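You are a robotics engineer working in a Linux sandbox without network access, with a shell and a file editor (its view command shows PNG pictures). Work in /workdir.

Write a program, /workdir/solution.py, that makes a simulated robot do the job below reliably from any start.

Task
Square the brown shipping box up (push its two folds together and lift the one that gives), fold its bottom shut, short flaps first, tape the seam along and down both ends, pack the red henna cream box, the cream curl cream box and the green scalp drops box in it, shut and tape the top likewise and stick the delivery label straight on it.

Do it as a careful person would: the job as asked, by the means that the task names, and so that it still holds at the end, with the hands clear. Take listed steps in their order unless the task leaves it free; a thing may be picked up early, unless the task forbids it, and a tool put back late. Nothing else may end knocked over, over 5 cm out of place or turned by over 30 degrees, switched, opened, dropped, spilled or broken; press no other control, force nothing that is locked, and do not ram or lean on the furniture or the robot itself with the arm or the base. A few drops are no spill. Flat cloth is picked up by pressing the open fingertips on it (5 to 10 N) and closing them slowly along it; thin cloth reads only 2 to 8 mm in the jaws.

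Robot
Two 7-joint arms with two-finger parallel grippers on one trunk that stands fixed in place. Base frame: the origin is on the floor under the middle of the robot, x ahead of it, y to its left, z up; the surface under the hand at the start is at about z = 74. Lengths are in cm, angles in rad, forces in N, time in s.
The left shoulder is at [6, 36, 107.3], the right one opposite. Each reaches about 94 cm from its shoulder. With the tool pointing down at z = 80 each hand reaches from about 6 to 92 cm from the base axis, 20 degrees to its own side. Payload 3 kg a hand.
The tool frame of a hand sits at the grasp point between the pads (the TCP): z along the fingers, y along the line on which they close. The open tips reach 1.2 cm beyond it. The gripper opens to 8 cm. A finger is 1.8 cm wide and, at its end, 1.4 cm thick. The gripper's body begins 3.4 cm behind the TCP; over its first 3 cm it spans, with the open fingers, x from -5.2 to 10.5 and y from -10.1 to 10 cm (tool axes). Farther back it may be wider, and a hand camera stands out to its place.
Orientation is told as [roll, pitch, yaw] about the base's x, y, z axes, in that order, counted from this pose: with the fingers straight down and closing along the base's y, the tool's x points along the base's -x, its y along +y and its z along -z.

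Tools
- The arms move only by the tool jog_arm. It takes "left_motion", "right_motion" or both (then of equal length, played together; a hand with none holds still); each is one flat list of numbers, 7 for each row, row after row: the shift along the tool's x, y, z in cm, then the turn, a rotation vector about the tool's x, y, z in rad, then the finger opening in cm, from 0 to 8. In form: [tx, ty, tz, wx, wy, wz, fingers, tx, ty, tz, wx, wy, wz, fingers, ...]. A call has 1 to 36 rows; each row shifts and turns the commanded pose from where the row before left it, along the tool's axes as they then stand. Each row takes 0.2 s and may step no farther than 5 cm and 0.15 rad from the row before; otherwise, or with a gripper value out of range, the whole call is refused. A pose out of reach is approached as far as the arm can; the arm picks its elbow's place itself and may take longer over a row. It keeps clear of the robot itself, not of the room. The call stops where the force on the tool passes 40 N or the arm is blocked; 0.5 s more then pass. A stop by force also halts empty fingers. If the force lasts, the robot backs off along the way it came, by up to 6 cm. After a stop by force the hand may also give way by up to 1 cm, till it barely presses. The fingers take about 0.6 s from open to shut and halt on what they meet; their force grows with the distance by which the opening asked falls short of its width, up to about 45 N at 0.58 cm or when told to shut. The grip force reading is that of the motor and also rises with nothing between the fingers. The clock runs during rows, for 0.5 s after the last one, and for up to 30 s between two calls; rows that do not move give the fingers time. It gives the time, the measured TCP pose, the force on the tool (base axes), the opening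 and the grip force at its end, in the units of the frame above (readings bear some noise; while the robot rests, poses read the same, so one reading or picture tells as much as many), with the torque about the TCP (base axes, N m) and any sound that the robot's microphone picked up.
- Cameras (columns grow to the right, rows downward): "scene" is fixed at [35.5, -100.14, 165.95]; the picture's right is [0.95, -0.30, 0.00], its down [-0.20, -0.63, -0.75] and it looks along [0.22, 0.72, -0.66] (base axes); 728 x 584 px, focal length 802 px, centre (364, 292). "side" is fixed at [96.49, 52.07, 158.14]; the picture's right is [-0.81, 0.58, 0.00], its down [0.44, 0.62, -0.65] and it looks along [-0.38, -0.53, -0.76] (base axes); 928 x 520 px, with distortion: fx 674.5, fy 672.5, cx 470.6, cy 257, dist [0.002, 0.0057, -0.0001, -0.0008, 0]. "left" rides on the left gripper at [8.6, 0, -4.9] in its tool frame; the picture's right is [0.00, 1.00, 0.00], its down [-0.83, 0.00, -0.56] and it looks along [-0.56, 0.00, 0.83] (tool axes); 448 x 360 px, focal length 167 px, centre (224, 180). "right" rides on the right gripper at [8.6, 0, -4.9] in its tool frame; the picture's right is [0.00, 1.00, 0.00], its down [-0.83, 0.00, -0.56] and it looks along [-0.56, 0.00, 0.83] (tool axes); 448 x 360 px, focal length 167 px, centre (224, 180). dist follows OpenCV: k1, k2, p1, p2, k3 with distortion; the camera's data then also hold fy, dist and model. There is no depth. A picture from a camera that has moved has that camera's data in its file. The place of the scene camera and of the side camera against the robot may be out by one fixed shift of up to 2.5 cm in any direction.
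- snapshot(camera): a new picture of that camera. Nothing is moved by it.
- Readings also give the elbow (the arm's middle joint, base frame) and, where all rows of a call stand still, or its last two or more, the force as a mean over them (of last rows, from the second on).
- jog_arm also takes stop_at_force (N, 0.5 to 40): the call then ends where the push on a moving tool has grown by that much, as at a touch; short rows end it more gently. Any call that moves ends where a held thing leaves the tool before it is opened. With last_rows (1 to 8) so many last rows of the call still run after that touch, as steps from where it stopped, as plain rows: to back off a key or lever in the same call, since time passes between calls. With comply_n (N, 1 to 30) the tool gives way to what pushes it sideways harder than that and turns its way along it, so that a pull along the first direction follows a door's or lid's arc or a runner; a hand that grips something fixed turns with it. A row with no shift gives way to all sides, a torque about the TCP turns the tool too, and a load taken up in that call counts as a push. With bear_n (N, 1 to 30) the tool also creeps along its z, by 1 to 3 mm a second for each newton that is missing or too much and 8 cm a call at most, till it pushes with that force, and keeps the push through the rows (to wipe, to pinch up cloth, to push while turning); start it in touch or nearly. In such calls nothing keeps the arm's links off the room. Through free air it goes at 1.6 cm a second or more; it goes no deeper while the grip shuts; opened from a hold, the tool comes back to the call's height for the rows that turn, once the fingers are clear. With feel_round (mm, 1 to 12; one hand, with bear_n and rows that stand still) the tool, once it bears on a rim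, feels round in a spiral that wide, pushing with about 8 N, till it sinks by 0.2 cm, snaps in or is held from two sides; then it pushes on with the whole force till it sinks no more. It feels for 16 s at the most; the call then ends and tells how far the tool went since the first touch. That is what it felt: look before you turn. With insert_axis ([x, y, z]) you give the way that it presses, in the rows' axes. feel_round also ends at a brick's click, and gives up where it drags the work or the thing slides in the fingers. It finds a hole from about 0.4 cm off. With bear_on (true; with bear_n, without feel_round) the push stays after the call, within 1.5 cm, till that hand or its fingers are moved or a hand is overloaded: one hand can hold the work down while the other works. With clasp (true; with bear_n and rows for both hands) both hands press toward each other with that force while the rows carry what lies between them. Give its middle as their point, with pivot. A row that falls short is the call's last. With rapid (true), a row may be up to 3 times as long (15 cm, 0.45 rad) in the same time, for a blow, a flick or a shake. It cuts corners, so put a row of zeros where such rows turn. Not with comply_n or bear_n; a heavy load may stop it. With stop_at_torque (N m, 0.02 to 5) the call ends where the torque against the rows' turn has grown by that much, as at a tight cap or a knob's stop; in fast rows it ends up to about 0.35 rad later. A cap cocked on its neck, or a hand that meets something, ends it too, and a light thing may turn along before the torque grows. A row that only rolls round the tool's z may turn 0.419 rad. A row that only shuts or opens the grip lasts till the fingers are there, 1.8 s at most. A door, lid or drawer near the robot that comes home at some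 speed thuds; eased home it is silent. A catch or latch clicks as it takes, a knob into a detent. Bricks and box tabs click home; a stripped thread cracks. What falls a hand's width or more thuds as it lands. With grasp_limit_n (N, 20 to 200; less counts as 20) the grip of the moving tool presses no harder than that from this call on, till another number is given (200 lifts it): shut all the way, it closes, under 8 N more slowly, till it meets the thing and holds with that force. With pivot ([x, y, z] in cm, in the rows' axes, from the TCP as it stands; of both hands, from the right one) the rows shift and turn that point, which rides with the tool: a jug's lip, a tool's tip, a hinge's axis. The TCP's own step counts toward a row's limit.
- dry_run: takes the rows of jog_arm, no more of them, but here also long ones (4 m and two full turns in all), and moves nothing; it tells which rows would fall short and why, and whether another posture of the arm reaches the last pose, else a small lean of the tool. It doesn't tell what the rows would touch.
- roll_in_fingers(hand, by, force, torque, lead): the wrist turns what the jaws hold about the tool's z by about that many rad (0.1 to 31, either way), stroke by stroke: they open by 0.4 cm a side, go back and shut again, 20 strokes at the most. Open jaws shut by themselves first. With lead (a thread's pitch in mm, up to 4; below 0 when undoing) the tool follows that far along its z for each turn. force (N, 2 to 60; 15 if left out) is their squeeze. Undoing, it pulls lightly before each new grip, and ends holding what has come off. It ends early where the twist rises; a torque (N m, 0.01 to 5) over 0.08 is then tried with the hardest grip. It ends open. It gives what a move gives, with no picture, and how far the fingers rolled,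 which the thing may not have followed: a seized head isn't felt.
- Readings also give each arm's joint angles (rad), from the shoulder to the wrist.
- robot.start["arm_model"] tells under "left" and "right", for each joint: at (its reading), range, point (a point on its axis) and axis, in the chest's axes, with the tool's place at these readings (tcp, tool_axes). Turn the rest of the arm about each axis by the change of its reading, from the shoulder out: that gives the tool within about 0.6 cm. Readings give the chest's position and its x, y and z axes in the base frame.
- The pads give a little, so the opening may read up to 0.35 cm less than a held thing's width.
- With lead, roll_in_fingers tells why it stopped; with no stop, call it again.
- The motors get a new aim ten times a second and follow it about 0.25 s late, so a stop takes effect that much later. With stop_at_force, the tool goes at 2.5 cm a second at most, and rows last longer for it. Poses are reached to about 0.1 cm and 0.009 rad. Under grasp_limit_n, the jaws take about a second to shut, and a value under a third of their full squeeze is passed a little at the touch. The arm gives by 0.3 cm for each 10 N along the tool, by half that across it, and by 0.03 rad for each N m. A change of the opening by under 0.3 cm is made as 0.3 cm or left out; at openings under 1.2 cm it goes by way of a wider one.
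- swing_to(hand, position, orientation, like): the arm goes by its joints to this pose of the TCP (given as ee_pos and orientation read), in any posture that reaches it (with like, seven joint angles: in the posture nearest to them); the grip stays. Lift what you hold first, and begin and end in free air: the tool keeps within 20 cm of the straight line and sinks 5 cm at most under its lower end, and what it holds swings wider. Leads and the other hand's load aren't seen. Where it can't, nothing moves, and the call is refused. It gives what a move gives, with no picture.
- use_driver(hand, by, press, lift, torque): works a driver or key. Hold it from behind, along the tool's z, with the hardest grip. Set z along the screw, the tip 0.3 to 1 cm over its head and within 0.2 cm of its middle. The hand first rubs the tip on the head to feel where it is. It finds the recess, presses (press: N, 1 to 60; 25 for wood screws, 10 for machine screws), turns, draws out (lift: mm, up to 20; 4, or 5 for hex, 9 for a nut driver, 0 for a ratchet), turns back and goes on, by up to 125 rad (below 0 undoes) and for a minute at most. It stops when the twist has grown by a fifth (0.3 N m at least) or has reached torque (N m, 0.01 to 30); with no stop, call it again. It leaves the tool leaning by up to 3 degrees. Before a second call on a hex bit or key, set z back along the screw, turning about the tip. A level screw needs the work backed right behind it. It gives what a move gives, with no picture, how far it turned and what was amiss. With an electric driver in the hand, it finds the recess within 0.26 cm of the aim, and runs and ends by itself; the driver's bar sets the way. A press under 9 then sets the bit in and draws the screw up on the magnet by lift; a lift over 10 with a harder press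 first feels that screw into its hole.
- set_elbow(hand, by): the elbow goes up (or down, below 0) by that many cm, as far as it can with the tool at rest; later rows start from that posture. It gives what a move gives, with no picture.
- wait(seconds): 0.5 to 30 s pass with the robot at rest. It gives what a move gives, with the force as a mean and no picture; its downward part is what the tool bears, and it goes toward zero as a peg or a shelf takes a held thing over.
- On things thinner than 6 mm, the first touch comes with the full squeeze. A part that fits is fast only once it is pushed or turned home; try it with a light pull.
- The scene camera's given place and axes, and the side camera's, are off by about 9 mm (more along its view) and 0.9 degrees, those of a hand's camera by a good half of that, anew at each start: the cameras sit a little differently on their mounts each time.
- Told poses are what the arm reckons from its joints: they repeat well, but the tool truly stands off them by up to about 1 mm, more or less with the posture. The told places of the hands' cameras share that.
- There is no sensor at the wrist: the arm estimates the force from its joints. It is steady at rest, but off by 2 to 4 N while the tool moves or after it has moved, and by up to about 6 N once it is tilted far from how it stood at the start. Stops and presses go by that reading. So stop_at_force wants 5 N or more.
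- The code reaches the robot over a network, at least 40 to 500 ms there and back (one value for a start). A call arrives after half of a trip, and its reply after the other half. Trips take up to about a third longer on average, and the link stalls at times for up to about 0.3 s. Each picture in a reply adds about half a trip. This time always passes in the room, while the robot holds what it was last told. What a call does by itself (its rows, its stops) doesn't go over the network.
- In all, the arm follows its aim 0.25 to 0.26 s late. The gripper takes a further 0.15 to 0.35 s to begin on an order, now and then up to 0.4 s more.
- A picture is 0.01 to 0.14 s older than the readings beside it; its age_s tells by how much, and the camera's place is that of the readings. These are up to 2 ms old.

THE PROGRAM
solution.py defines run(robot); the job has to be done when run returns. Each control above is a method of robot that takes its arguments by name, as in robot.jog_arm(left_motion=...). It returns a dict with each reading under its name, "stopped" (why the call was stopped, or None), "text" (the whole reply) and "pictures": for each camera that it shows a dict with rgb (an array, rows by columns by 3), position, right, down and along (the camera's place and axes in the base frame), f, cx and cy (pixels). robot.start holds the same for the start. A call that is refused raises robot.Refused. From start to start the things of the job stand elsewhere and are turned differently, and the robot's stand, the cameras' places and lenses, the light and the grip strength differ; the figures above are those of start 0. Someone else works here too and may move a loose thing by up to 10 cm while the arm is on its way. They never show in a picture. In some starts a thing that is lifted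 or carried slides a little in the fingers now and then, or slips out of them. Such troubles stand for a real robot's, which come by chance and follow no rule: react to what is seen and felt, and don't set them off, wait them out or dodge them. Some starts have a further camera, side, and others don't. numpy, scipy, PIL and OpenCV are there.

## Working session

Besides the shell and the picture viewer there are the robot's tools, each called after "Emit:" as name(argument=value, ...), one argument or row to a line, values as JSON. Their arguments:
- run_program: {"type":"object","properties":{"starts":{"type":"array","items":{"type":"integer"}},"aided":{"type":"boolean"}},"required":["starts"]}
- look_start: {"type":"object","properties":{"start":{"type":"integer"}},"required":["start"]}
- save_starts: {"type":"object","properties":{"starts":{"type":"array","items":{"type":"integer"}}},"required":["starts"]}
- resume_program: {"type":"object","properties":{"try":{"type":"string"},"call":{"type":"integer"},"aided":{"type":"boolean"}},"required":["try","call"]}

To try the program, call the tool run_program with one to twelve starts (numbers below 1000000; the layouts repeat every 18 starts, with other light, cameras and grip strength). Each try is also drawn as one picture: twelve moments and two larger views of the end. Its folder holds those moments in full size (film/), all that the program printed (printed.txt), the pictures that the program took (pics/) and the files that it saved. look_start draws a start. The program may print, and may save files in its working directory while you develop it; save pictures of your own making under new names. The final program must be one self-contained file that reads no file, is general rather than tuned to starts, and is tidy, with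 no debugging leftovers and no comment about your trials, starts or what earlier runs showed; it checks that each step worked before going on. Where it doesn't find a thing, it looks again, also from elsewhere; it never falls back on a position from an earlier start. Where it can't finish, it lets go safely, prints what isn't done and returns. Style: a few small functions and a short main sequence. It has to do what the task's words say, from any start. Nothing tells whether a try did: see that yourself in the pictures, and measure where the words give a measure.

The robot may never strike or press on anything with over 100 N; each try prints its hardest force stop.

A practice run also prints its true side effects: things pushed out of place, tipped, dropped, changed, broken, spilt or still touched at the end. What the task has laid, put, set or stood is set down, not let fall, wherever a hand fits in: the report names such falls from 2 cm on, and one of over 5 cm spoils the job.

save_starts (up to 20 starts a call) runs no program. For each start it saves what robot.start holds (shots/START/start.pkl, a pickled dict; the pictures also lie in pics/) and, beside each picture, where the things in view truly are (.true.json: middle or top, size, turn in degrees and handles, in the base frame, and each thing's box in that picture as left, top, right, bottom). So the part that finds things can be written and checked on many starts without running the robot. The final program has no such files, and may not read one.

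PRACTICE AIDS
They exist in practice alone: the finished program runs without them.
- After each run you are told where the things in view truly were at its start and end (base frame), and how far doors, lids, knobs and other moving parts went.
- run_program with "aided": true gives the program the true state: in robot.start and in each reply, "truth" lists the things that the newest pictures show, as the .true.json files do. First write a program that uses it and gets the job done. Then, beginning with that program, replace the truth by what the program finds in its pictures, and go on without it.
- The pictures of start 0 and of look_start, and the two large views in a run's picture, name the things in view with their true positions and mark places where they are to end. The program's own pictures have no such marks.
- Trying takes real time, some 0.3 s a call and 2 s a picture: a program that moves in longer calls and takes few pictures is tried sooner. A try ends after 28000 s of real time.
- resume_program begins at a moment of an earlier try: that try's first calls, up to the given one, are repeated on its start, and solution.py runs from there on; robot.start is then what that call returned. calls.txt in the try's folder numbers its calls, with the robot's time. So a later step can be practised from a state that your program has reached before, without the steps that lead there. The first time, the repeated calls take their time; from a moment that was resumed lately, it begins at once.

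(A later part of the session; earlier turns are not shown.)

```bash
cd /workdir && cat src/f_box.py
```

```text
# ---------------------------------------------------------------- folding and moving the standing box

def box_frame(bot):
    return Frame(*bot.place["box"][:3], bot.rim)


def folded(bot):
    """Whether both long flaps lean in."""
    return bot.place["box"][6:].min() > 33


def fold_short_flaps(bot):
    """Each hand bends a short flap well past level, so that it stays down."""
    def tucking(side, inward, height, shear=0., gap=8):
        stagger = 2.6 * skew * np.clip(1.2 - inward / 5, 0, 1)
        return box(-side * (END + 5.52 - inward + stagger), -side * (2.6 - 4 * skew * shear), height,
                   ry(-8 * side) @ down(-90 * side), gap)

    box, skew = box_frame(bot), sin(bot.place["box"][3])
    bot.both(tucking, [(-1.5, 12.5), (-1.5, 5.75)])
    bot.both(tucking, [(.3, 5.75), (2.6, 5), (4.3, 3.85, .1), (5.5, 2.55, .3), (6.1, 1.45, .5), (6.3, .75, .7), (6.3, 0, .7),
                       (6.3, -1.35, .4), (6.3, -2.6)], step=.7)
    bot.both(tucking, [(6.3, -2.6, 0, gap) for gap in np.linspace(7, 2.6, 6)])
    bot.wait(2)
    bot.both(tucking, [(6.3, -2.6, 0, 6), (6.3, 3.5), (3, 12.5)])
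    bot.place["box"][3:6] = 0, 90, 90


def fold_long_flaps(bot):
    """The hands press both long flaps down at once, so that the box stays in place."""
    def pressing(side, inward, height):
        return box.tip((0, side * (WALL - inward), height), rx(-35 * side) @ down(-90 * side), (-.9, 0, 1.2), 8)

    box = box_frame(bot)
    bot.both(pressing, [(-7, 12), (-2.5, 7)])
    if bot.both(pressing, [(.3, 7), (3, 6.3), (4.7, 5), (5.5, 3), (5.7, 1.8)], step=1, stop_at_force=20):
        raise Trouble("the long flaps jammed")
    bot.both(pressing, [(5.7, 1.25)], step=.5)
    bot.wait(3)
    bot.both(pressing, [(4, 4), (0, 8), (-6, 10)])


def fold_flaps(bot):
    """Folds the upper flaps in, short ones first."""
    bring_box(bot, turned(bot.work, FOLD_YAW), (4, 8))
    if bot.place["box"][6:].max() < 33:
        fold_short_flaps(bot)
        find_box(bot)
    fold_long_flaps(bot)
    find_box(bot)
    if not folded(bot):
        raise Trouble("the long flaps were not folded")


def shift_box(bot, goal):
    """Takes the box between the fingertips, which slip along its walls, and slides it toward a goal."""
    def clasping(side, x, y, yaw, out=-.1, lift=0.):
        lean = rx(-15 * side) if folded(bot) else ry(15) @ rx(-47 * side)
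        return Frame(x, y, yaw, bot.rim).tip((0, side * (8.85 + out), lift - 2.3), lean @ down(-90 * side), (-.9, 0, 1.2), 5)

    start, *path, end = choose_box_path(bot, bot.place["box"][:3], goal)
    bot.both(clasping, [(*start, 9, 12), (*start, 3.5, 3), (*start, 2)])
    bot.both(clasping, [start], step=.5)
    bot.both(clasping, [new for old, new in zip([start, *path], path) if norm(new - old) > .01] + [end], step=2, turn=6)
    bot.both(clasping, [(*end, 2.5), (*end, 5, 6), (*end, 9, 12)])
    bot.place["box"][:3] = end


def bring_box(bot, goal, within=(3, 5)):
    """Looks at the box and shifts it till it stands at the goal. Gives its frame."""
    for _ in range(4):
        find_box(bot)
        box = box_frame(bot)
        if norm(box.origin[:2] - goal[:2]) < within[0] and abs(box.yaw - goal[2]) < within[1]:
            return box
        shift_box(bot, goal)
    raise Trouble("the box could not be brought into place")


def roll(bot, grasp, yaw, corners, goal):
    """Clasps the long walls at a point and rolls the box over its end by a quarter turn. Gives the point's new place."""
    def clasping(side, point, angle, out=-.45):
        return Frame(*point[:2], yaw, point[2]).tip((0, side * (8.85 + out), 0), ry(angle - 90) @ rx(-73 * side) @ down(90 * side),
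                                                    (.9, 0, 1.2), 5)

    def carried(angle, gap):
        return vec(*grasp[:2] + (goal - grasp[:2]) * angle / 90, TABLE + gap - (corners @ ry(angle).T)[:, 2].min()), angle

    end = carried(90, 0)[0]
    bot.both(clasping, [(grasp + (0, 0, 3), 0, 4), (grasp, 0, 1.5)])
    bot.both(clasping, [(grasp, 0)], step=.5)
    bot.both(clasping, [carried(angle, 1.5) for angle in range(0, 91, 15)], step=2, turn=6)
    bot.both(clasping, [(end, 90)], step=.5)
    bot.both(clasping, [(end, 90, 2), (end + (0, 0, 5), 90, 4)])
    return end


def turn_over(bot):
    """Stands the box on its taped bottom by two quarter turns."""
    restore_gun(bot)
    box = bring_box(bot, bot.work)
    grasp, shift = box.world((0, 0, -5.05)), 2.5 * box.axes[:, 0]
    for hand, like in zip(HANDS, ([0, .7, .4, 2.1, 1.9, 1.1, -1], [-.3, .5, .1, 2.3, 1.7, 1.4, -1])):
        side = SIDE[hand]
        bot.swing(hand, *box.tip((0, side * 17, 7), ry(-60) @ rx(-73 * side) @ down(90 * side), (.9, 0, 1.2))[:2], like)
    grasp = roll(bot, grasp, box.yaw, block((-12.4, 12.4), (0,), (5.4, -13.6)), bot.work[:2] + shift[:2])
    roll(bot, grasp - shift, box.yaw, block((7.9, -11.1), (0,), (-12.4, 12.4)), bot.work[:2])
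    bot.go(*[[(bot.aim[hand][0] + (0, 8 * SIDE[hand], 10), None, 8)] for hand in HANDS])
    bot.home(*HANDS)
    bot.place["box"], bot.rim = vec(*bot.work[:2], box.yaw, 0, 0, 0, 0, 0), UPRIGHT
    find_box(bot)


# ---------------------------------------------------------------- taping

# The hand holds the gun close to the roll and leans back, which lays more of the pads along the handle.
GUN_GRASP, GUN_LEAN = (1.2, 0, 2.9), ry(-17)
GUN_WAY = vec(58, -52, 104)                                 # between its place and the box
ROLLER = vec(GUN_GRASP[0] - 19.5, -3.4, 0) @ GUN_LEAN       # in the tool frame


def holding_gun(bot, height, gap=None, rest="gun"):
    """The hand's pose at a height over the gun's place on the table."""
    rolled, pitch, level = RESTS.get(rest, (0, 0, GUN_GRASP[2]))
    along = -.4 if rolled else GUN_GRASP[0]                 # unless the gun's plate is underneath, the fingers pass behind it
    return Frame(*bot.place[rest], TABLE + level + height)(*ry(-pitch) @ (along, 0, 0), ry(-pitch / 2) @ down() @ GUN_LEAN, gap)


def take_gun(bot, rest="gun"):
    """Grips the gun's handle from above and lifts it to beside the box."""
    width, hover = 3.6 if rest == "gun on its back" else 2.1, (22, 13) if rest == "gun" else (27, 14)
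    close_in(bot, rest, lambda: {"right": (holding_gun(bot, 0, None, rest)[0], wrap(bot.place[rest][2], WRIST["right"]), 6)}, hover)
    position, axes, _ = holding_gun(bot, 0, None, rest)
    bot.go(right=[(position - 12 * axes[:, 2], axes, width + 2.4)])
    bot.gun_astray = True
    if bot.go(right=[(position, None, None)], stop_at_force=8):
        raise Trouble("the fingers did not pass the tape gun's handle")
    bot.go(right=[grip(0)] * 3, grasp_limit_n=200)
    if abs(bot.read("right", "finger_gap") - width) > .5:
        release(bot, "right", 6)
        raise Trouble("the tape gun was not gripped")
    bot.holding = "gun"
    bot.go(right=[bot.raised("right", TABLE + (14 if rest == "gun" else 30))], step=2.5)
    bot.go(right=[(position, axes @ GUN_LEAN, None) for position, axes, _ in bot.above("right", GUN_WAY, 0)])


def put_gun_back(bot):
    bot.go(right=[(GUN_WAY, down() @ GUN_LEAN, None), holding_gun(bot, 12)])
    bot.go(right=[holding_gun(bot, 1.5)], step=1)
    bot.go(right=[holding_gun(bot, 0)], stop_at_force=10)
    release(bot, "right", 4.5)
    bot.go(right=[bot.raised("right", TABLE + 22)])
    find(bot, "gun", bot.look("right"))
    bot.gun_astray = False


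def find_fallen_gun(bot):
    """Looks for the gun all over the table, then from three sides. Tells how it lies."""
    views, pose = look_around(bot), None
    for yaws in ((-50, 50, 150), ()):
        quality, pose, rest = best_fit((*locate(views, rest, pose, .7), rest) for rest in RESTS)
        views = []
        for yaw in yaws:
            bot.go(right=bot.above("right", Frame(*pose, TABLE).world((4, 0, 30)) - rz(yaw) @ (4, 0, 0), yaw))
            views += bot.look("right")
    if quality < .4:
        raise Trouble("the tape gun was not found")
    bot.place[rest] = pose
    return rest


def free_gun(bot, rest):
    """Slides a fallen gun away from whatever keeps the hand from its handle."""
    pose, path = bot.place[rest], choose_gun_path(bot, rest)
    if norm(path[-1] - path[0]) > 0:
        spot = (*resting(rest, ROLL).mean(0)[:2], resting(rest, ROLL)[:, 2].max() + .3)
        hands = turned(Frame(*pose).world(spot), 0) + block((0,), (0,), range(-90, 181, 15))
        cost = crowding(np.minimum(bot.bare, neighbours(bot, rest)), hands, PRESSING_HAND, 1) + abs(hands[:, 2]) / 200
        slide(bot, "right", rest, lambda: choose_gun_path(bot, rest), spot, 2, 10, (22, 12), hands[cost.argmin(), 2] - pose[2])


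def roll_gun(bot, angle):
    """Lets the gun go close over the table, rolled about its handle."""
    rolled = rx(angle) @ down() @ GUN_LEAN
    bot.go(right=[(vec(48, -50, TABLE + 20), None, None), (vec(48, -50, TABLE + 13), rolled, None)], step=2.5)
    bot.go(right=[(vec(48, -50, TABLE + 6.5), None, None)], stop_at_force=7)
    release(bot, "right", 8)
    bot.go(right=[(bot.aim["right"][0] - 6 * rolled[:, 2], None, None), (HOME["right"], down(), None)], step=2)


def restore_gun(bot):
    """Brings a gun that has fallen back to its place. If it lies the wrong way up, it is first rolled on by quarter turns."""
    for _ in range(5):
        if not bot.gun_astray:
            return
        rest = find_fallen_gun(bot)
        free_gun(bot, rest)
        take_gun(bot, rest)
        if rest == "fallen gun":
            put_gun_back(bot)
        else:
            roll_gun(bot, 80 if rest == "gun upside down" else 45)
    raise Trouble("the tape gun could not be turned the right way up")


def run_gun(bot, box):
    """The left hand holds the flaps shut while the gun runs up the far end, along the seam and down the near end."""
    def rolling(*steps):
        return [box.tip((x, y, z), ry(-lean - 90) @ rx(-90) @ GUN_LEAN, roller) for x, z, lean, y in ((*step, 0)[:4] for step in steps)]

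    roller = ROLLER
    bot.go([box(-9, 10, 14, ry(-8) @ down(), 8), box(-9, 0, 12), box(-9, 0, 7)])
    bot.go([box(-9, 0, .9)], step=1)
    bot.go(right=rolling((0, 0, 15, -24), (8, 4, 20, -10), (15.5, 3, 18), (14.5, -4.2, 8)), step=3, turn=7)
    # A weak grip presses the roller hard enough only while the gun keeps giving way in it.
    give = np.interp(bot.read("right", "grip_force"), (24, 36), (2.4, 0))
    bot.go(right=rolling((12.3, -4.2, 8), (12.1 - give, -.3, 8)), step=1.4)
    bot.go(right=rolling((13.4, 0, 8), (13.3, 1.8, 6), (12.5, 2.9, 4), (11.3, 2.9, 4)), step=.8)
    if not bot.go(right=rolling((11.3, 0, 4)), step=.3, stop_at_force=8):
        raise Trouble("the tape gun has slid in the fingers")
    position, axes = bot.pose("right")
    roller = ROLLER - vec(box.local(position + axes @ ROLLER)[2] - 1.65, 0, 0) @ GUN_LEAN       # as felt on the top
    bot.go([box(-9, 0, .9)], rolling((11.2, 1.15, 4), (2.5, 1.15, 4)), step=1)
    bot.go([box(-9, 0, 5), box(-9, 12, 8, rx(-15) @ down(-45)), box(-2, 10, 5, rx(-17) @ down(-90)), box(-1, 7.6, 2.5)])
    bot.go([box(-1, 7.6, .95)], step=.5)
    bot.go(right=rolling((-11.9, 1.15, 4), (-12.8, 1.5, 10), (-13.4, 1.3, 28), (-13.8, .8, 46), (-13.9, .2, 65), (-13.8, -.3, 84)), step=1, turn=7)
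    bot.go(right=rolling((-12.8, -.4, 84), (-12.75, -3.6, 84)), step=.8)
    bot.go(right=rolling((-14, -3.6, 80), (-16, -3.6, 58), (-18.5, -3.6, 25), (-19, -3.6, 10), (-19, 3, 10)), step=1, turn=7)
    bot.go([box(-1, 10, 8), box(-1, 20, 16)], rolling((-10, 3, 15, -22)), step=3)


def tape(bot):
    if bot.attempt and is_taped(bot):
        return
    restore_gun(bot)
    bot.home(*HANDS)
    box = bring_box(bot, bot.taping, (2.5, 5))
    bot.home(*HANDS)
    take_gun(bot)
    run_gun(bot, box)
    put_gun_back(bot)
    if not is_taped(bot):
        raise Trouble("the tape does not run along the seam and down both ends")


def shows_tape(views, box, points):
    """Whether the box is yellower at nearly all of the points than beside them."""
    found = np.zeros(len(points), bool)
    for view in views:
        pixels = np.array([view.project(box.world(points + (0, y, 0))) for y in (0, -5, 5)])
        yellow = sample(np.log(view.rgb[..., 0] / view.rgb[..., 2]), pixels)
        found |= (yellow[0] > yellow[1:].max(0) + .17) & view.shows(pixels).all(0)
    return found.mean() > .85


def is_taped(bot):
    """Looks at the seam and at both ends."""
    views = find_box(bot)
    box = box_frame(bot)
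    if bot.place["box"][6:].min() < 78 or not shows_tape(views, box, block(range(-11, 12), (0,), (.25,))):
        return False
    bot.go([box(-12, 12, 16, down(-45)), box(-22, 2, 14, down(-30))], bot.above("right", HOME["right"] - (0, 12, 0), 0))
    near = shows_tape(bot.look("left"), box, block((-12.4,), (-1, 0, 1), (-1, -2, -3)))
    bot.go([box(-12, 12, 16, down(-45)), box(-2, 20, 16, down(-90))], [box(10, -22, 16, down(60)), box(18, -7, 14, down(135))])
    far = shows_tape(bot.look("right"), box, block((12.4,), (-1, 0, 1), (-1, -2, -3)))
    bot.go(right=[box(10, -22, 16, down(60))])
    return near and far


# ---------------------------------------------------------------- packing and labelling

# Where each carton goes: along the box, its roll, and the height of what it is laid on, from the rim.
SLOTS = {"green": (-2.85, 14, -9.75), "cream": (2.1, -4, -9.2), "red": (0, 0, -6)}
LABEL_Y = -4.1                          # the label lies beside the seam


def packed(bot, name):
    """Looks into the box for a carton."""
    box, (x, _, floor) = box_frame(bot), SLOTS[name]
    bot.go([bot.raised("left", bot.rim + 13)])
    bot.go(bot.above("left", box.world((0, -GRIP_OFFSET, 13)), box.yaw - 90))
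    views = bot.look("left")
    model = rigid("white" if name == "cream" else name, carton_block(name) + (0, 0, bot.rim + floor - TABLE))
    _, (quality,) = fit(views, [model], [vec(*box.world((x, 0, 0))[:2], box.yaw + 90)], WIDE)
    return quality > .5 or share(views, name, box.world(block(range(-10, 11), range(-6, 7), (floor + 3,))))[0].mean() > .04


def pack_carton(bot, name):
    """Lays a carton across the box, between the short flaps' reach."""
    (_, width, height), (x, roll_angle, floor), depth = CARTONS[name], SLOTS[name], .5
    box = bring_box(bot, turned(bot.work, PACK_YAW))
    if bot.attempt:
        if packed(bot, name):
            return
        find_again(bot, [name])
    pick(bot, name, depth)
    tilted = ry(roll_angle) @ down(-90)
    middle = vec(x, 0, floor + (height * tilted[2, 2] * -1 + width * abs(tilted[2, 1])) / 2)
    x, y, z = middle + tilted @ vec(-GRIP_OFFSET, 0, depth - height / 2)
    bot.go([bot.raised("left", bot.rim + 15)])
    bot.go(bot.above("left", box.world((0, y, 15)), box.yaw - 90))
    bot.go([box(0, y, 7)])
    box.origin[:2] += (bot.aim["left"][0] - bot.pose("left")[0])[:2]        # makes up for what the arm falls short by
    bot.go([box(0, y, 2), box(.6 * x, y, z + 4.5, tilted), box(x, y, z + 2.5)], step=1.5)
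    bot.go([box(x, y, z)], stop_at_force=7)
    if bot.aim["left"][0][2] > bot.rim + z + 2:
        raise Trouble(f"the {name} carton did not go in")
    release(bot, "left", width + .8)
    del bot.place[name]
    bot.go([box(*(x, y, z) - 3.5 * tilted[:, 2]), box(0, y, 3, down(-90))], step=1.5)
    if not packed(bot, name):
        raise Trouble(f"the {name} carton does not lie in the box")


def take_label(bot):
    """Pinches the end of the label that overhangs the feeder, rising as the jaws bend it up, and lifts it off."""
    def pinching(x, height, gap=None, lean=42):
        return Frame(*bot.place["label"], TABLE + 7.5).tip((x - 5.7, 0, height), ry(-lean) @ down(-90 * SIDE[hand]), (0, 0, 1.2), gap)

    hand = label_hand(bot)
    bot.home(*HANDS)
    bot.go(**{hand: [pinching(-9, 17, 3.4, 25)]})
    for _ in range(3):
        bot.go(**{hand: [pinching(-1, 9)]})
        if find(bot, "label", bot.look(hand)) < 1:
            break
    bot.go(**{hand: [pinching(-1, .3), pinching(1.9, .3)]}, step=1.2)
    bot.go(**{hand: [grip(1.8), grip(1.8), pinching(2.1, 2), grip(1.8)]}, step=.6)
    bot.holding = "label"
    bot.go(**{hand: [grip(0)] * 3}, grasp_limit_n=200)
    bot.go(**{hand: [pinching(2.1, 4), pinching(2.1, 8), pinching(-2, 15, lean=50)]}, step=1)
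    feeder = Frame(*bot.place["label"], TABLE).world(block(range(-2, 5), range(-3, 4), (7.5,)))
    if share(bot.look(hand), "white", feeder)[0].mean() > .35:
        bot.holding = None
        raise Trouble("the label stayed on the feeder")


def lay_label(bot):
    """Lays the label along one half of the top, far end first."""
    def laying(x, height, pitch, gap=None):
        return box_frame(bot).tip((x, LABEL_Y, height + .3), ry(pitch - 90) @ down(-90 * SIDE[hand]), (0, 0, 1.2), gap)

    hand = label_hand(bot)
    bot.go(**{hand: [bot.raised(hand, TABLE + 23), laying(-1, 14, 50), laying(-.9, 8, 35)]}, step=3)
    bot.go(**{hand: [laying(-.8, 6.8, 36), laying(-1.9, 5.5, 45), laying(-2.6, 4, 52), laying(-3, 2.4, 58), laying(-3.2, 2, 64)]}, step=.7)
    del bot.place["label"]
    release(bot, hand, 2)
    bot.go(**{hand: [grip(2), grip(2), laying(-5.5, 2.3, 64), laying(-8, 4, 64), laying(-10, 8, 64), laying(-8, 14, 90)]}, step=1.2)


def find_label(bot):
    """Looks at the top of the box. Gives the frame of the label that lies there."""
    box, model = box_frame(bot), rigid("white", LABEL + (0, 0, bot.rim + .3 - TABLE))
    bot.go(right=[box(0, LABEL_Y, 15, down(), 3.5), box(0, LABEL_Y, 9)])
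    (pose,), (quality,) = fit(bot.look("right"), [model], [vec(*box.world((0, LABEL_Y, 0))[:2], box.yaw)], (25, *WIDE))
    if quality < .5:
        raise Trouble("the label does not lie on the box")
    return Frame(*pose, bot.rim)


def stick_label(bot):
    """Puts the label on the box and presses it on."""
    if "label" in bot.place:
        bring_box(bot, choose_label_place(bot))
        take_label(bot)
        lay_label(bot)
    bot.home(*HANDS)
    label = find_label(bot)
    for x in (0, 2.3, 4.6, -2.3, -4.6):
        bot.go(right=[label(x, 0, 2.3)])
        bot.go(right=[label(x, 0, .3)], stop_at_force=7)
        bot.go(right=[label(x, 0, 2.8)])
    if abs(find_label(bot).yaw - box_frame(bot).yaw) > 6:
        raise Trouble("the label is not straight")
```

```bash
cd /workdir && cat src/a_base.py src/b_motion.py src/d_plan.py
```

```text
"""Squares up a shipping box, tapes its bottom, packs three cartons, tapes its top and labels it.

Lengths are in cm, angles in degrees, forces in N. Things are found with the two hand cameras.
"""
import itertools
import re
from contextlib import suppress

import cv2
import numpy as np
from numpy.linalg import norm
from scipy.ndimage import distance_transform_edt, map_coordinates
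from scipy.optimize import least_squares
from scipy.spatial.transform import Rotation

HANDS = ("left", "right")
SIDE = {"left": 1, "right": -1}
SHOULDER = {"left": (6, 36), "right": (6, -36)}
HOME = {"left": np.array([48., 25, 108]), "right": np.array([48., -48, 108])}
WRIST = {"left": -75, "right": 53}      # the middle of the range of yaws with the fingers down
TABLE = 74.0
END, WALL = 12.2, 8.68                  # from the middle of the box to its end walls and long walls
UPRIGHT, ON_FLAPS = 84.25, 92.65        # the height of the box's rim
CARTONS = {"green": (11.0, 3.8, 3.6), "cream": (13.0, 4.6, 3.8), "red": (14.0, 5.2, 3.6)}
THINGS = (*CARTONS, "flat", "label", "gun")


class Trouble(Exception):
    """A step did not work."""


# ---------------------------------------------------------------- geometry

def vec(*values):
    return np.array(values, float)


def sin(angle):
    return np.sin(np.radians(angle))


def cos(angle):
    return np.cos(np.radians(angle))


def rot(rotvec):
    return Rotation.from_rotvec(rotvec).as_matrix()


def spin(before, after):
    return Rotation.from_matrix(before.T @ after).as_rotvec()


def rx(angle):
    return rot([np.radians(angle), 0, 0])


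def ry(angle):
    return rot([0, np.radians(angle), 0])


def rz(angle):
    return rot([0, 0, np.radians(angle)])


def down(yaw=0):
    """Tool axes with the fingers down. At yaw 0 they close along y and the camera looks toward +x."""
    return rz(yaw) @ np.diag([-1., 1, -1])


def wrap(angle, around=0, period=360):
    return (angle - around + period / 2) % period - period / 2 + around


def block(xs, ys, zs):
    return np.array(list(itertools.product(xs, ys, zs)), float)


class Frame:
    """A level frame. Calling it turns a tool pose given in it into a waypoint."""

    def __init__(self, x, y, yaw, z=0.):
        self.origin, self.yaw, self.axes = vec(x, y, z), yaw, rz(yaw)

    def __call__(self, x, y, z, axes=None, gap=None):
        return self.world(vec(x, y, z)), None if axes is None else self.axes @ axes, gap

    def tip(self, point, axes, part, gap=None):
        """The waypoint that brings a part of the tool to a point."""
        return self(*(vec(*point) - axes @ vec(*part)), axes, gap)

    def world(self, points):
        return self.origin + np.asarray(points) @ self.axes.T

    def local(self, points):
        return (np.asarray(points) - self.origin) @ self.axes


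# ---------------------------------------------------------------- moving and looking

def grip(gap):
    return None, None, gap


def interpolate(aims, routes, step, turn):
    """Cuts routes that are played together into poses at most step cm and turn degrees apart."""
    poses = []
    for waypoints in itertools.zip_longest(*routes.values(), fillvalue=grip(None)):
        ends = {hand: [old if new is None else new for old, new in zip(aims[hand], waypoint)]
                for hand, waypoint in zip(routes, waypoints)}
        moves = {hand: (ends[hand][0] - aims[hand][0], spin(aims[hand][1], ends[hand][1])) for hand in routes}
        count = int(max(max(norm(shift) / step, np.degrees(norm(twist)) / turn) for shift, twist in moves.values()) + .999) or 1
        poses += [{hand: (aims[hand][0] + t * shift, aims[hand][1] @ rot(t * twist), ends[hand][2])
                   for hand, (shift, twist) in moves.items()} for t in np.arange(1, count + 1) / count]
        aims = ends
    return poses


class Bot:
    """The robot, and what it has learnt of the room. A waypoint is (position, axes, gap); None keeps a value."""

    def __init__(self, robot):
        self.robot, self.reply = robot, robot.start
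        self.aim = {hand: (*self.pose(hand), 8.) for hand in HANDS}
        self.holding, self.attempt, self.gun_astray = None, 0, False
        self.colour, self.mount = {}, {hand: np.zeros(6) for hand in HANDS}
        self.place, self.rim, self.depth = {}, None, 0
        self.work = self.taping = self.zone = self.table = self.room = self.bare = None

    def read(self, hand, what):
        return np.array(self.reply[f"{hand}_{what}"], float)

    def pose(self, hand):
        return self.read(hand, "ee_pos"), Rotation.from_euler("xyz", self.read(hand, "orientation")).as_matrix() @ down()

    def take_pose(self, *hands):
        """Goes on from where the hands are, after the robot has changed their aim by itself."""
        for hand in hands:
            self.aim[hand] = (*self.pose(hand), self.aim[hand][2])

    def go(self, left=(), right=(), step=None, turn=8.5, **options):
        """Moves through the waypoints. Tells whether a touch (stop_at_force) ended the move."""
        step = step or (.35 if "stop_at_force" in options else 4)
        routes = {hand: route for hand, route in zip(HANDS, (left, right)) if route}
        poses = interpolate(self.aim, routes, step, turn)
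        while poses:
            rows = {hand + "_motion": [] for hand in routes}
            for pose in poses[:36]:
                for hand, (position, axes, gap) in pose.items():
                    before, turned, _ = self.aim[hand]
                    rows[hand + "_motion"] += map(float, (*(position - before) @ turned, *spin(turned, axes), gap))
                self.aim.update(pose)
            self.reply = self.robot.jog_arm(**rows, **options)
            stop, text = self.reply["stopped"] or "", self.reply["text"]
            missed = max(norm(self.pose(hand)[0] - self.aim[hand][0]) for hand in routes)
            self.take_pose(*(HANDS if stop else routes if "out of reach" in text else ()))
            if "held thing" in stop and not self.holding:
                poses = poses[min(int(re.search(r"row (\d+)", text).group(1)), len(poses)) - 1:]
            elif "held thing" in stop:
                lost, self.holding = self.holding, None
                raise Trouble(f"the {lost} slipped out of the hand")
            elif stop and ("stop_at_force" not in options or "its limit" in stop):
                raise Trouble(stop)
            elif stop:
                return True
            elif "out of reach" in text and missed > 2:
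                raise Trouble("a pose is out of reach")
            else:
                poses = poses[36:]
            poses = interpolate(self.aim, {hand: [pose[hand] for pose in poses] for hand in routes}, step + .3, turn + .05)
        return False

    def both(self, waypoint, values, **options):
        """Moves the hands as a pair: waypoint takes the hand's side and one of the values."""
        return self.go(*[[waypoint(SIDE[hand], *value) for value in values] for hand in HANDS], **options)

    def above(self, hand, position, yaw, gap=None):
        """A route to a pose with the fingers down, or as near as the arm reaches, that turns the wrist within its range."""
        (here, axes, _), out = self.aim[hand], vec(*position[:2] - SHOULDER[hand], 0)
        position = position - out * max(1 - (8 + np.sqrt(71.9 ** 2 - (position[2] - 86.3) ** 2)) / norm(out), 0)
        now = wrap(np.degrees(np.arctan2(-axes[1, 0], -axes[0, 0])), WRIST[hand])
        return [((here + position) / 2, down((now + yaw) / 2), gap), (position, down(yaw), gap)]

    def raised(self, hand, height):
        return vec(*self.aim[hand][0][:2], max(height, self.aim[hand][0][2])), None, None

    def swing(self, hand, position, axes, like):
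        orientation = Rotation.from_matrix(axes @ down()).as_euler("xyz")
        self.reply = self.robot.swing_to(hand=hand, position=position.tolist(), orientation=orientation.tolist(), like=like)
        self.take_pose(hand)
        if self.reply["stopped"]:
            raise Trouble(self.reply["stopped"])

    def home(self, *hands):
        for hand in hands:
            self.swing(hand, HOME[hand], down(), [.2, 0, 0, 2.2, 0, .9, .1])

    def wait(self, seconds):
        self.reply = self.robot.wait(seconds=seconds)

    def picture(self, hand):
        position, axes = self.pose(hand)
        return {**self.robot.snapshot(camera=hand)["pictures"][hand], "fingertips": position + axes @ (1, 0, 1.2)}

    def look(self, *hands):
        return [View(hand, self.picture(hand), self.colour[hand], self.mount[hand]) for hand in hands]


# ---------------------------------------------------------------- planning where things go

# Footprints are lists of rectangles (x from, x to, y from, y to), each in the frame of its thing.
FLAT = [(-20.5, 20.5, -13.6, 13.6)]
GUN = [(-10, 3, -1.2, 1.2), (3, 14.5, -4.7, 8), (14.5, 21, -4.7, 1)]
FALLEN_GUN = [(-10, 3, -1.2, 1.2), (3, 14.5, -6, 6), (14.5, 21, -3, 3)]
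GUN_HAND = [(-4, 6, -10.2, 10.2), (-11, -4, -3, 3)]
FOREARM = [(-20, 7, -7, 7)]
PRESSING_HAND = [(-3.2, 5.2, -10.2, 10.2), (-10.5, -3.2, -3, 3)]
FEEDER = [(-3.4, 8.6, -5.9, 5.9), (-5.7, -3.4, -3.8, 3.8)]
LABEL_HAND = [(-21, -5.7, -5, 5), (-12, -4, -11, 11)]
GRIP_OFFSET = 2.65                      # a carton is held this far off its middle, so that the hand fits in the box
CARTON_HAND = [(-.8, 7.8, -10.2, 10.2), (-7.9, -.8, -3, 3)]
SQUARING_HANDS = [(-29.2, 26.3, -10.2, 10.2), (-36.5, 33.5, -2.5, 2.5)]
SQUARING_FINGERS = [(-29.5, 24, -4.5, 4.5), (-35.5, -17, -20.5, -10.5)]
BOX = [(-12.4, 12.4, -8.9, 8.9)]
FLIPPING = [(-14.5, 14.5, -22, 22), (-18, 18, -9, 9)]
TAPING = [(-36, 19, -4, 4), *BOX]
FOLD_YAW, TAPE_YAW, PACK_YAW = -25, 30, -19


def carton_print(name, fingers=False):
    length, width, _ = CARTONS[name]
    return [(GRIP_OFFSET - 1, GRIP_OFFSET + 1, -width / 2 - 2.3, width / 2 + 2.3) if fingers
            else (-length / 2, length / 2, -width / 2, width / 2)]


def covered(pose, footprint):
    """The cells of the map under a footprint."""
    x, y, _ = np.moveaxis(Frame(*pose).local(level(0)), -1, 0)
    return np.any([(a < x) & (x < b) & (c < y) & (y < d) for a, b, c, d in footprint], 0)


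def clearance(taken):
    """A map of the distance from the cells that are taken, negative within them."""
    return CELL * (distance_transform_edt(~taken) - distance_transform_edt(taken))


def crowding(room, poses, footprint, margin):
    """How far a footprint at each of the poses comes within the margin of what a clearance map shows."""
    points = np.concatenate([(np.linspace(a, b, int((b - a) / 2.5) + 2)[:, None]
                              + 1j * np.linspace(c, d, int((d - c) / 2.5) + 2)).ravel() for a, b, c, d in footprint])
    at = (poses[..., :2] - CORNER) @ [[1], [1j]] + np.exp(1j * np.radians(poses[..., 2:])) * points
    return np.maximum(margin - map_coordinates(room, [at.real / CELL, at.imag / CELL], order=1, mode="nearest").min(-1), 0)


def turned(poses, yaw):
    return poses * (1, 1, 0) + (0, 0, yaw)


def overreach(hand, poses, least, most):
    distance = norm(poses[..., :2] - SHOULDER[hand], axis=-1)
    return np.maximum(np.maximum(least - distance, distance - most), 0)


def map_room(bot, views):
    """Maps how far each place is from an obstacle (room), from that or the table's edge (table), and the same without the gun (bare)."""
    part, count = share(views, "table", level(TABLE))
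    gun, feeder = covered(bot.place["gun"], GUN), covered(bot.place["label"], FEEDER)
    loose = np.any([gun, covered(bot.place["flat"], FLAT)] + [covered(bot.place[n], carton_print(n)) for n in CARTONS], 0)
    free = (part * count > np.minimum(count / 2, 1.5)) | (clearance(loose) < 1.5)
    free = cv2.morphologyEx(free.astype(np.uint8), cv2.MORPH_CLOSE, np.ones((11, 11))) > 0
    bot.bare, bot.table = clearance(feeder | ~free), clearance(gun | feeder | ~free)
    bot.room = clearance(gun | feeder | ~free & (GRID[..., 0] > 62))


def choose_work_place(bot):
    """Where the box is to stand, and at which yaw it is to be turned over."""
    poses = block(range(47, 58), range(-23, -7), (PACK_YAW, -8, 4))
    cost = (crowding(bot.room, poses, FLIPPING, 2) + crowding(bot.table, poses, [(-14, 14, -9, 9)], 1)
            + overreach("left", poses, 0, 71.5) / 2)
    return poses[(10 * cost + norm((poses - (55, -15, PACK_YAW)) * (1, .7, .2), axis=1)).argmin()]


def choose_taping_place(bot):
    """Where the tape gun has room at both ends of the box."""
    poses = block(range(53, 61), range(-25, -12), (TAPE_YAW,))
    cost = crowding(bot.room, poses, TAPING, 3) + overreach("right", poses, 52, 99) + overreach("left", poses, 0, 75) / 2
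    return poses[(10 * cost + norm(poses[:, :2] - (55.5, -16), axis=1)).argmin()]


def label_hand(bot):
    """The left hand takes the label unless that is too far for it."""
    return "right" if overreach("left", Frame(*bot.place["label"]).world((-20, 0, 0)), 0, 78) else "left"


def choose_label_place(bot):
    """Where the shut box leaves room for the hand that takes the label."""
    now, yaws = bot.place["box"][:3], range(-35, 31 if label_hand(bot) == "left" else -19, 5)
    poses = block(range(46, 59), range(-28, -9), yaws)
    room = np.minimum(bot.table, clearance(covered(bot.place["label"], LABEL_HAND)))
    cost = crowding(room, poses, BOX, 2.5) + overreach("left", poses, 0, 75) / 2
    return poses[(10 * cost + norm((poses - now) * (1, 1, .1), axis=1)).argmin()]


def choose_box_path(bot, start, goal):
    """The poses through which the standing box gets to a goal by turns and two moves across its length."""
    paths = []
    for one, two in itertools.product((start[2], goal[2], FOLD_YAW, TAPE_YAW), repeat=2):
        across = np.array([rz(one)[:, 1], rz(two)[:, 1]])
        lengths = np.linalg.solve(across @ across.T + .01 * np.eye(2), across @ (goal - start))
        middle, end = start + np.cumsum(lengths[:, None] * across, 0)
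        stops = [start, turned(start, one), turned(middle, one), turned(middle, two), turned(end, two), turned(end, goal[2])]
        paths.append(np.linspace(stops[:-1], stops[1:], 7, axis=1).reshape(-1, 3))
    paths = np.array(paths)
    cost = crowding(bot.room, paths, BOX, 3) + crowding(bot.table, paths, BOX, 0) + overreach("left", paths, 0, 81)
    length = norm(np.diff(paths, axis=1) * (1, 1, .15), axis=2).sum(1)
    return paths[(10 * cost.max(1) + 25 * np.maximum(norm(paths[:, -1] - goal, axis=1) - 1.2, 0) + length).argmin()]


def choose_flat_path(bot):
    """The poses through which the flat box is slid to where both hands have room to square it up."""
    start = bot.place["flat"]
    goals = block(range(49, 64), range(-30, -6), range(-105, -79, 5))
    wrists = goals[:, :2] + 37.6 * np.c_[cos(goals[:, 2] - 100), sin(goals[:, 2] - 100)]    # of the hand that stands it up
    cost = (crowding(bot.table, goals, FLAT, 1) + crowding(bot.room, goals, FLAT, 3.5) + crowding(bot.room, goals, SQUARING_HANDS, 1.5)
            + overreach("right", wrists, 15.5, 99))
    goal = goals[(10 * cost + norm((goals - (58, -23, -95)) * (1, .5, .15), axis=1)).argmin()]
    stops = block(range(42, 70, 2), range(-40, -7, 2), np.linspace(start[2], goal[2], 5))
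    paths = np.concatenate([np.linspace(start, stops, 8, axis=1), np.linspace(stops, goal, 8, axis=1)[:, 1:]], 1)
    cost = crowding(bot.room, paths, FLAT, 2.5) ** 2 + crowding(bot.table, paths, FLAT, -7) ** 2
    length = norm(np.diff(paths, axis=1) * (1, 1, .3), axis=2).sum(1)
    return paths[(10 * cost.sum(1) + length).argmin()]


def work_zone(bot, path):
    """The cells that have to be free of cartons."""
    shifts = [*choose_box_path(bot, turned(bot.work, FOLD_YAW), bot.taping), *choose_box_path(bot, bot.taping, bot.work)]
    prints = [(path[-1], SQUARING_FINGERS), (bot.work, FLIPPING), (bot.taping, TAPING),
              *[(pose, FLAT) for pose in path], *[(pose, BOX) for pose in shifts]]
    return np.any([covered(*item) for item in prints], 0)


def neighbours(bot, name, flat=True):
    """A clearance map of the other things that lie loose on the table."""
    prints = {"box": BOX, **{other: carton_print(other) for other in CARTONS}, **({"flat": FLAT} if flat else {})}
    others = [covered(bot.place[other][:3], prints[other]) for other in prints if other != name and other in bot.place]
    return clearance(np.any(others, 0))


def grasp_cost(bot, name, poses, margin=0):
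    """How badly the left hand fits round a carton at poses whose yaw is the hand's."""
    room = np.minimum(bot.room, clearance(covered(bot.place["box"][:3], BOX))) if bot.rim else bot.room
    return (crowding(room, poses, CARTON_HAND, margin + .6)
            + crowding(neighbours(bot, name, False), poses, carton_print(name, True), margin)
            + np.maximum(abs(poses[:, 2] - WRIST["left"]) - 135, 0) / 5 + overreach("left", poses, 26, 78))


def choose_grasp(bot, name):
    """The carton's pose with the yaw that the hand is to take, and whether the hand fits there."""
    poses = np.array([turned(bot.place[name], wrap(bot.place[name][2] + half, WRIST["left"])) for half in (0, 180)])
    cost = grasp_cost(bot, name, poses)
    best = (cost + abs(poses[:, 2] - WRIST["left"]) / 1000).argmin()
    return poses[best], cost[best] < .3


def choose_nudge(bot, name):
    """A short slide that takes a carton to where the hand fits round it."""
    start, shifts = bot.place[name], block(range(-12, 13), range(-12, 13), (0,))
    paths = np.linspace(start, start + shifts, 8, axis=1)
    cost = (crowding(np.minimum(bot.table, neighbours(bot, name)), paths, carton_print(name), .5).sum(1)
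            + grasp_cost(bot, name, choose_grasp(bot, name)[0] + shifts, 1.5))
    return paths[(5 * cost + norm(shifts, axis=1)).argmin()]


def choose_gun_path(bot, rest):
    """A slide, as short as may be, that takes a fallen gun to where the right arm has room to grip it."""
    start, others = bot.place[rest], neighbours(bot, rest)
    goals, room = start + block(range(-30, 21, 2), range(-24, 21, 2), range(-60, 61, 30)), np.minimum(bot.bare, others)
    wrists = np.c_[goals[:, :2] - 7 * np.c_[cos(goals[:, 2]), sin(goals[:, 2])], np.zeros(len(goals))]
    paths = np.linspace(start, goals, 8, axis=1)
    cost = (crowding(room, paths, FALLEN_GUN, 0).mean(1) + crowding(room, goals, GUN_HAND, 1.5) + crowding(others, wrists, FOREARM, 2)
            + overreach("right", goals, 30, 76) + np.maximum(abs(wrap(goals[:, 2] - WRIST["right"])) - 130, 0) / 20)
    return paths[(10 * cost + norm((goals - start) * (1, 1, .2), axis=1)).argmin()]


def choose_parking(bot, name, zone):
    """A place for a carton outside the work zone."""
    poses, footprint = block(np.arange(34, 76, 1.5), np.arange(4, 48, 1.5), range(-150, 1, 30)), carton_print(name)
    cost = (crowding(bot.table, poses, footprint, 3) + crowding(clearance(zone), poses, footprint, 2.5)
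            + crowding(neighbours(bot, name), poses, footprint, 4) + grasp_cost(bot, name, poses, 1)
            + overreach("left", poses, 37, 99))
    return poses[(20 * cost + norm((poses - (52, 18, -90)) * (1, 1, .05), axis=1)).argmin()]
```

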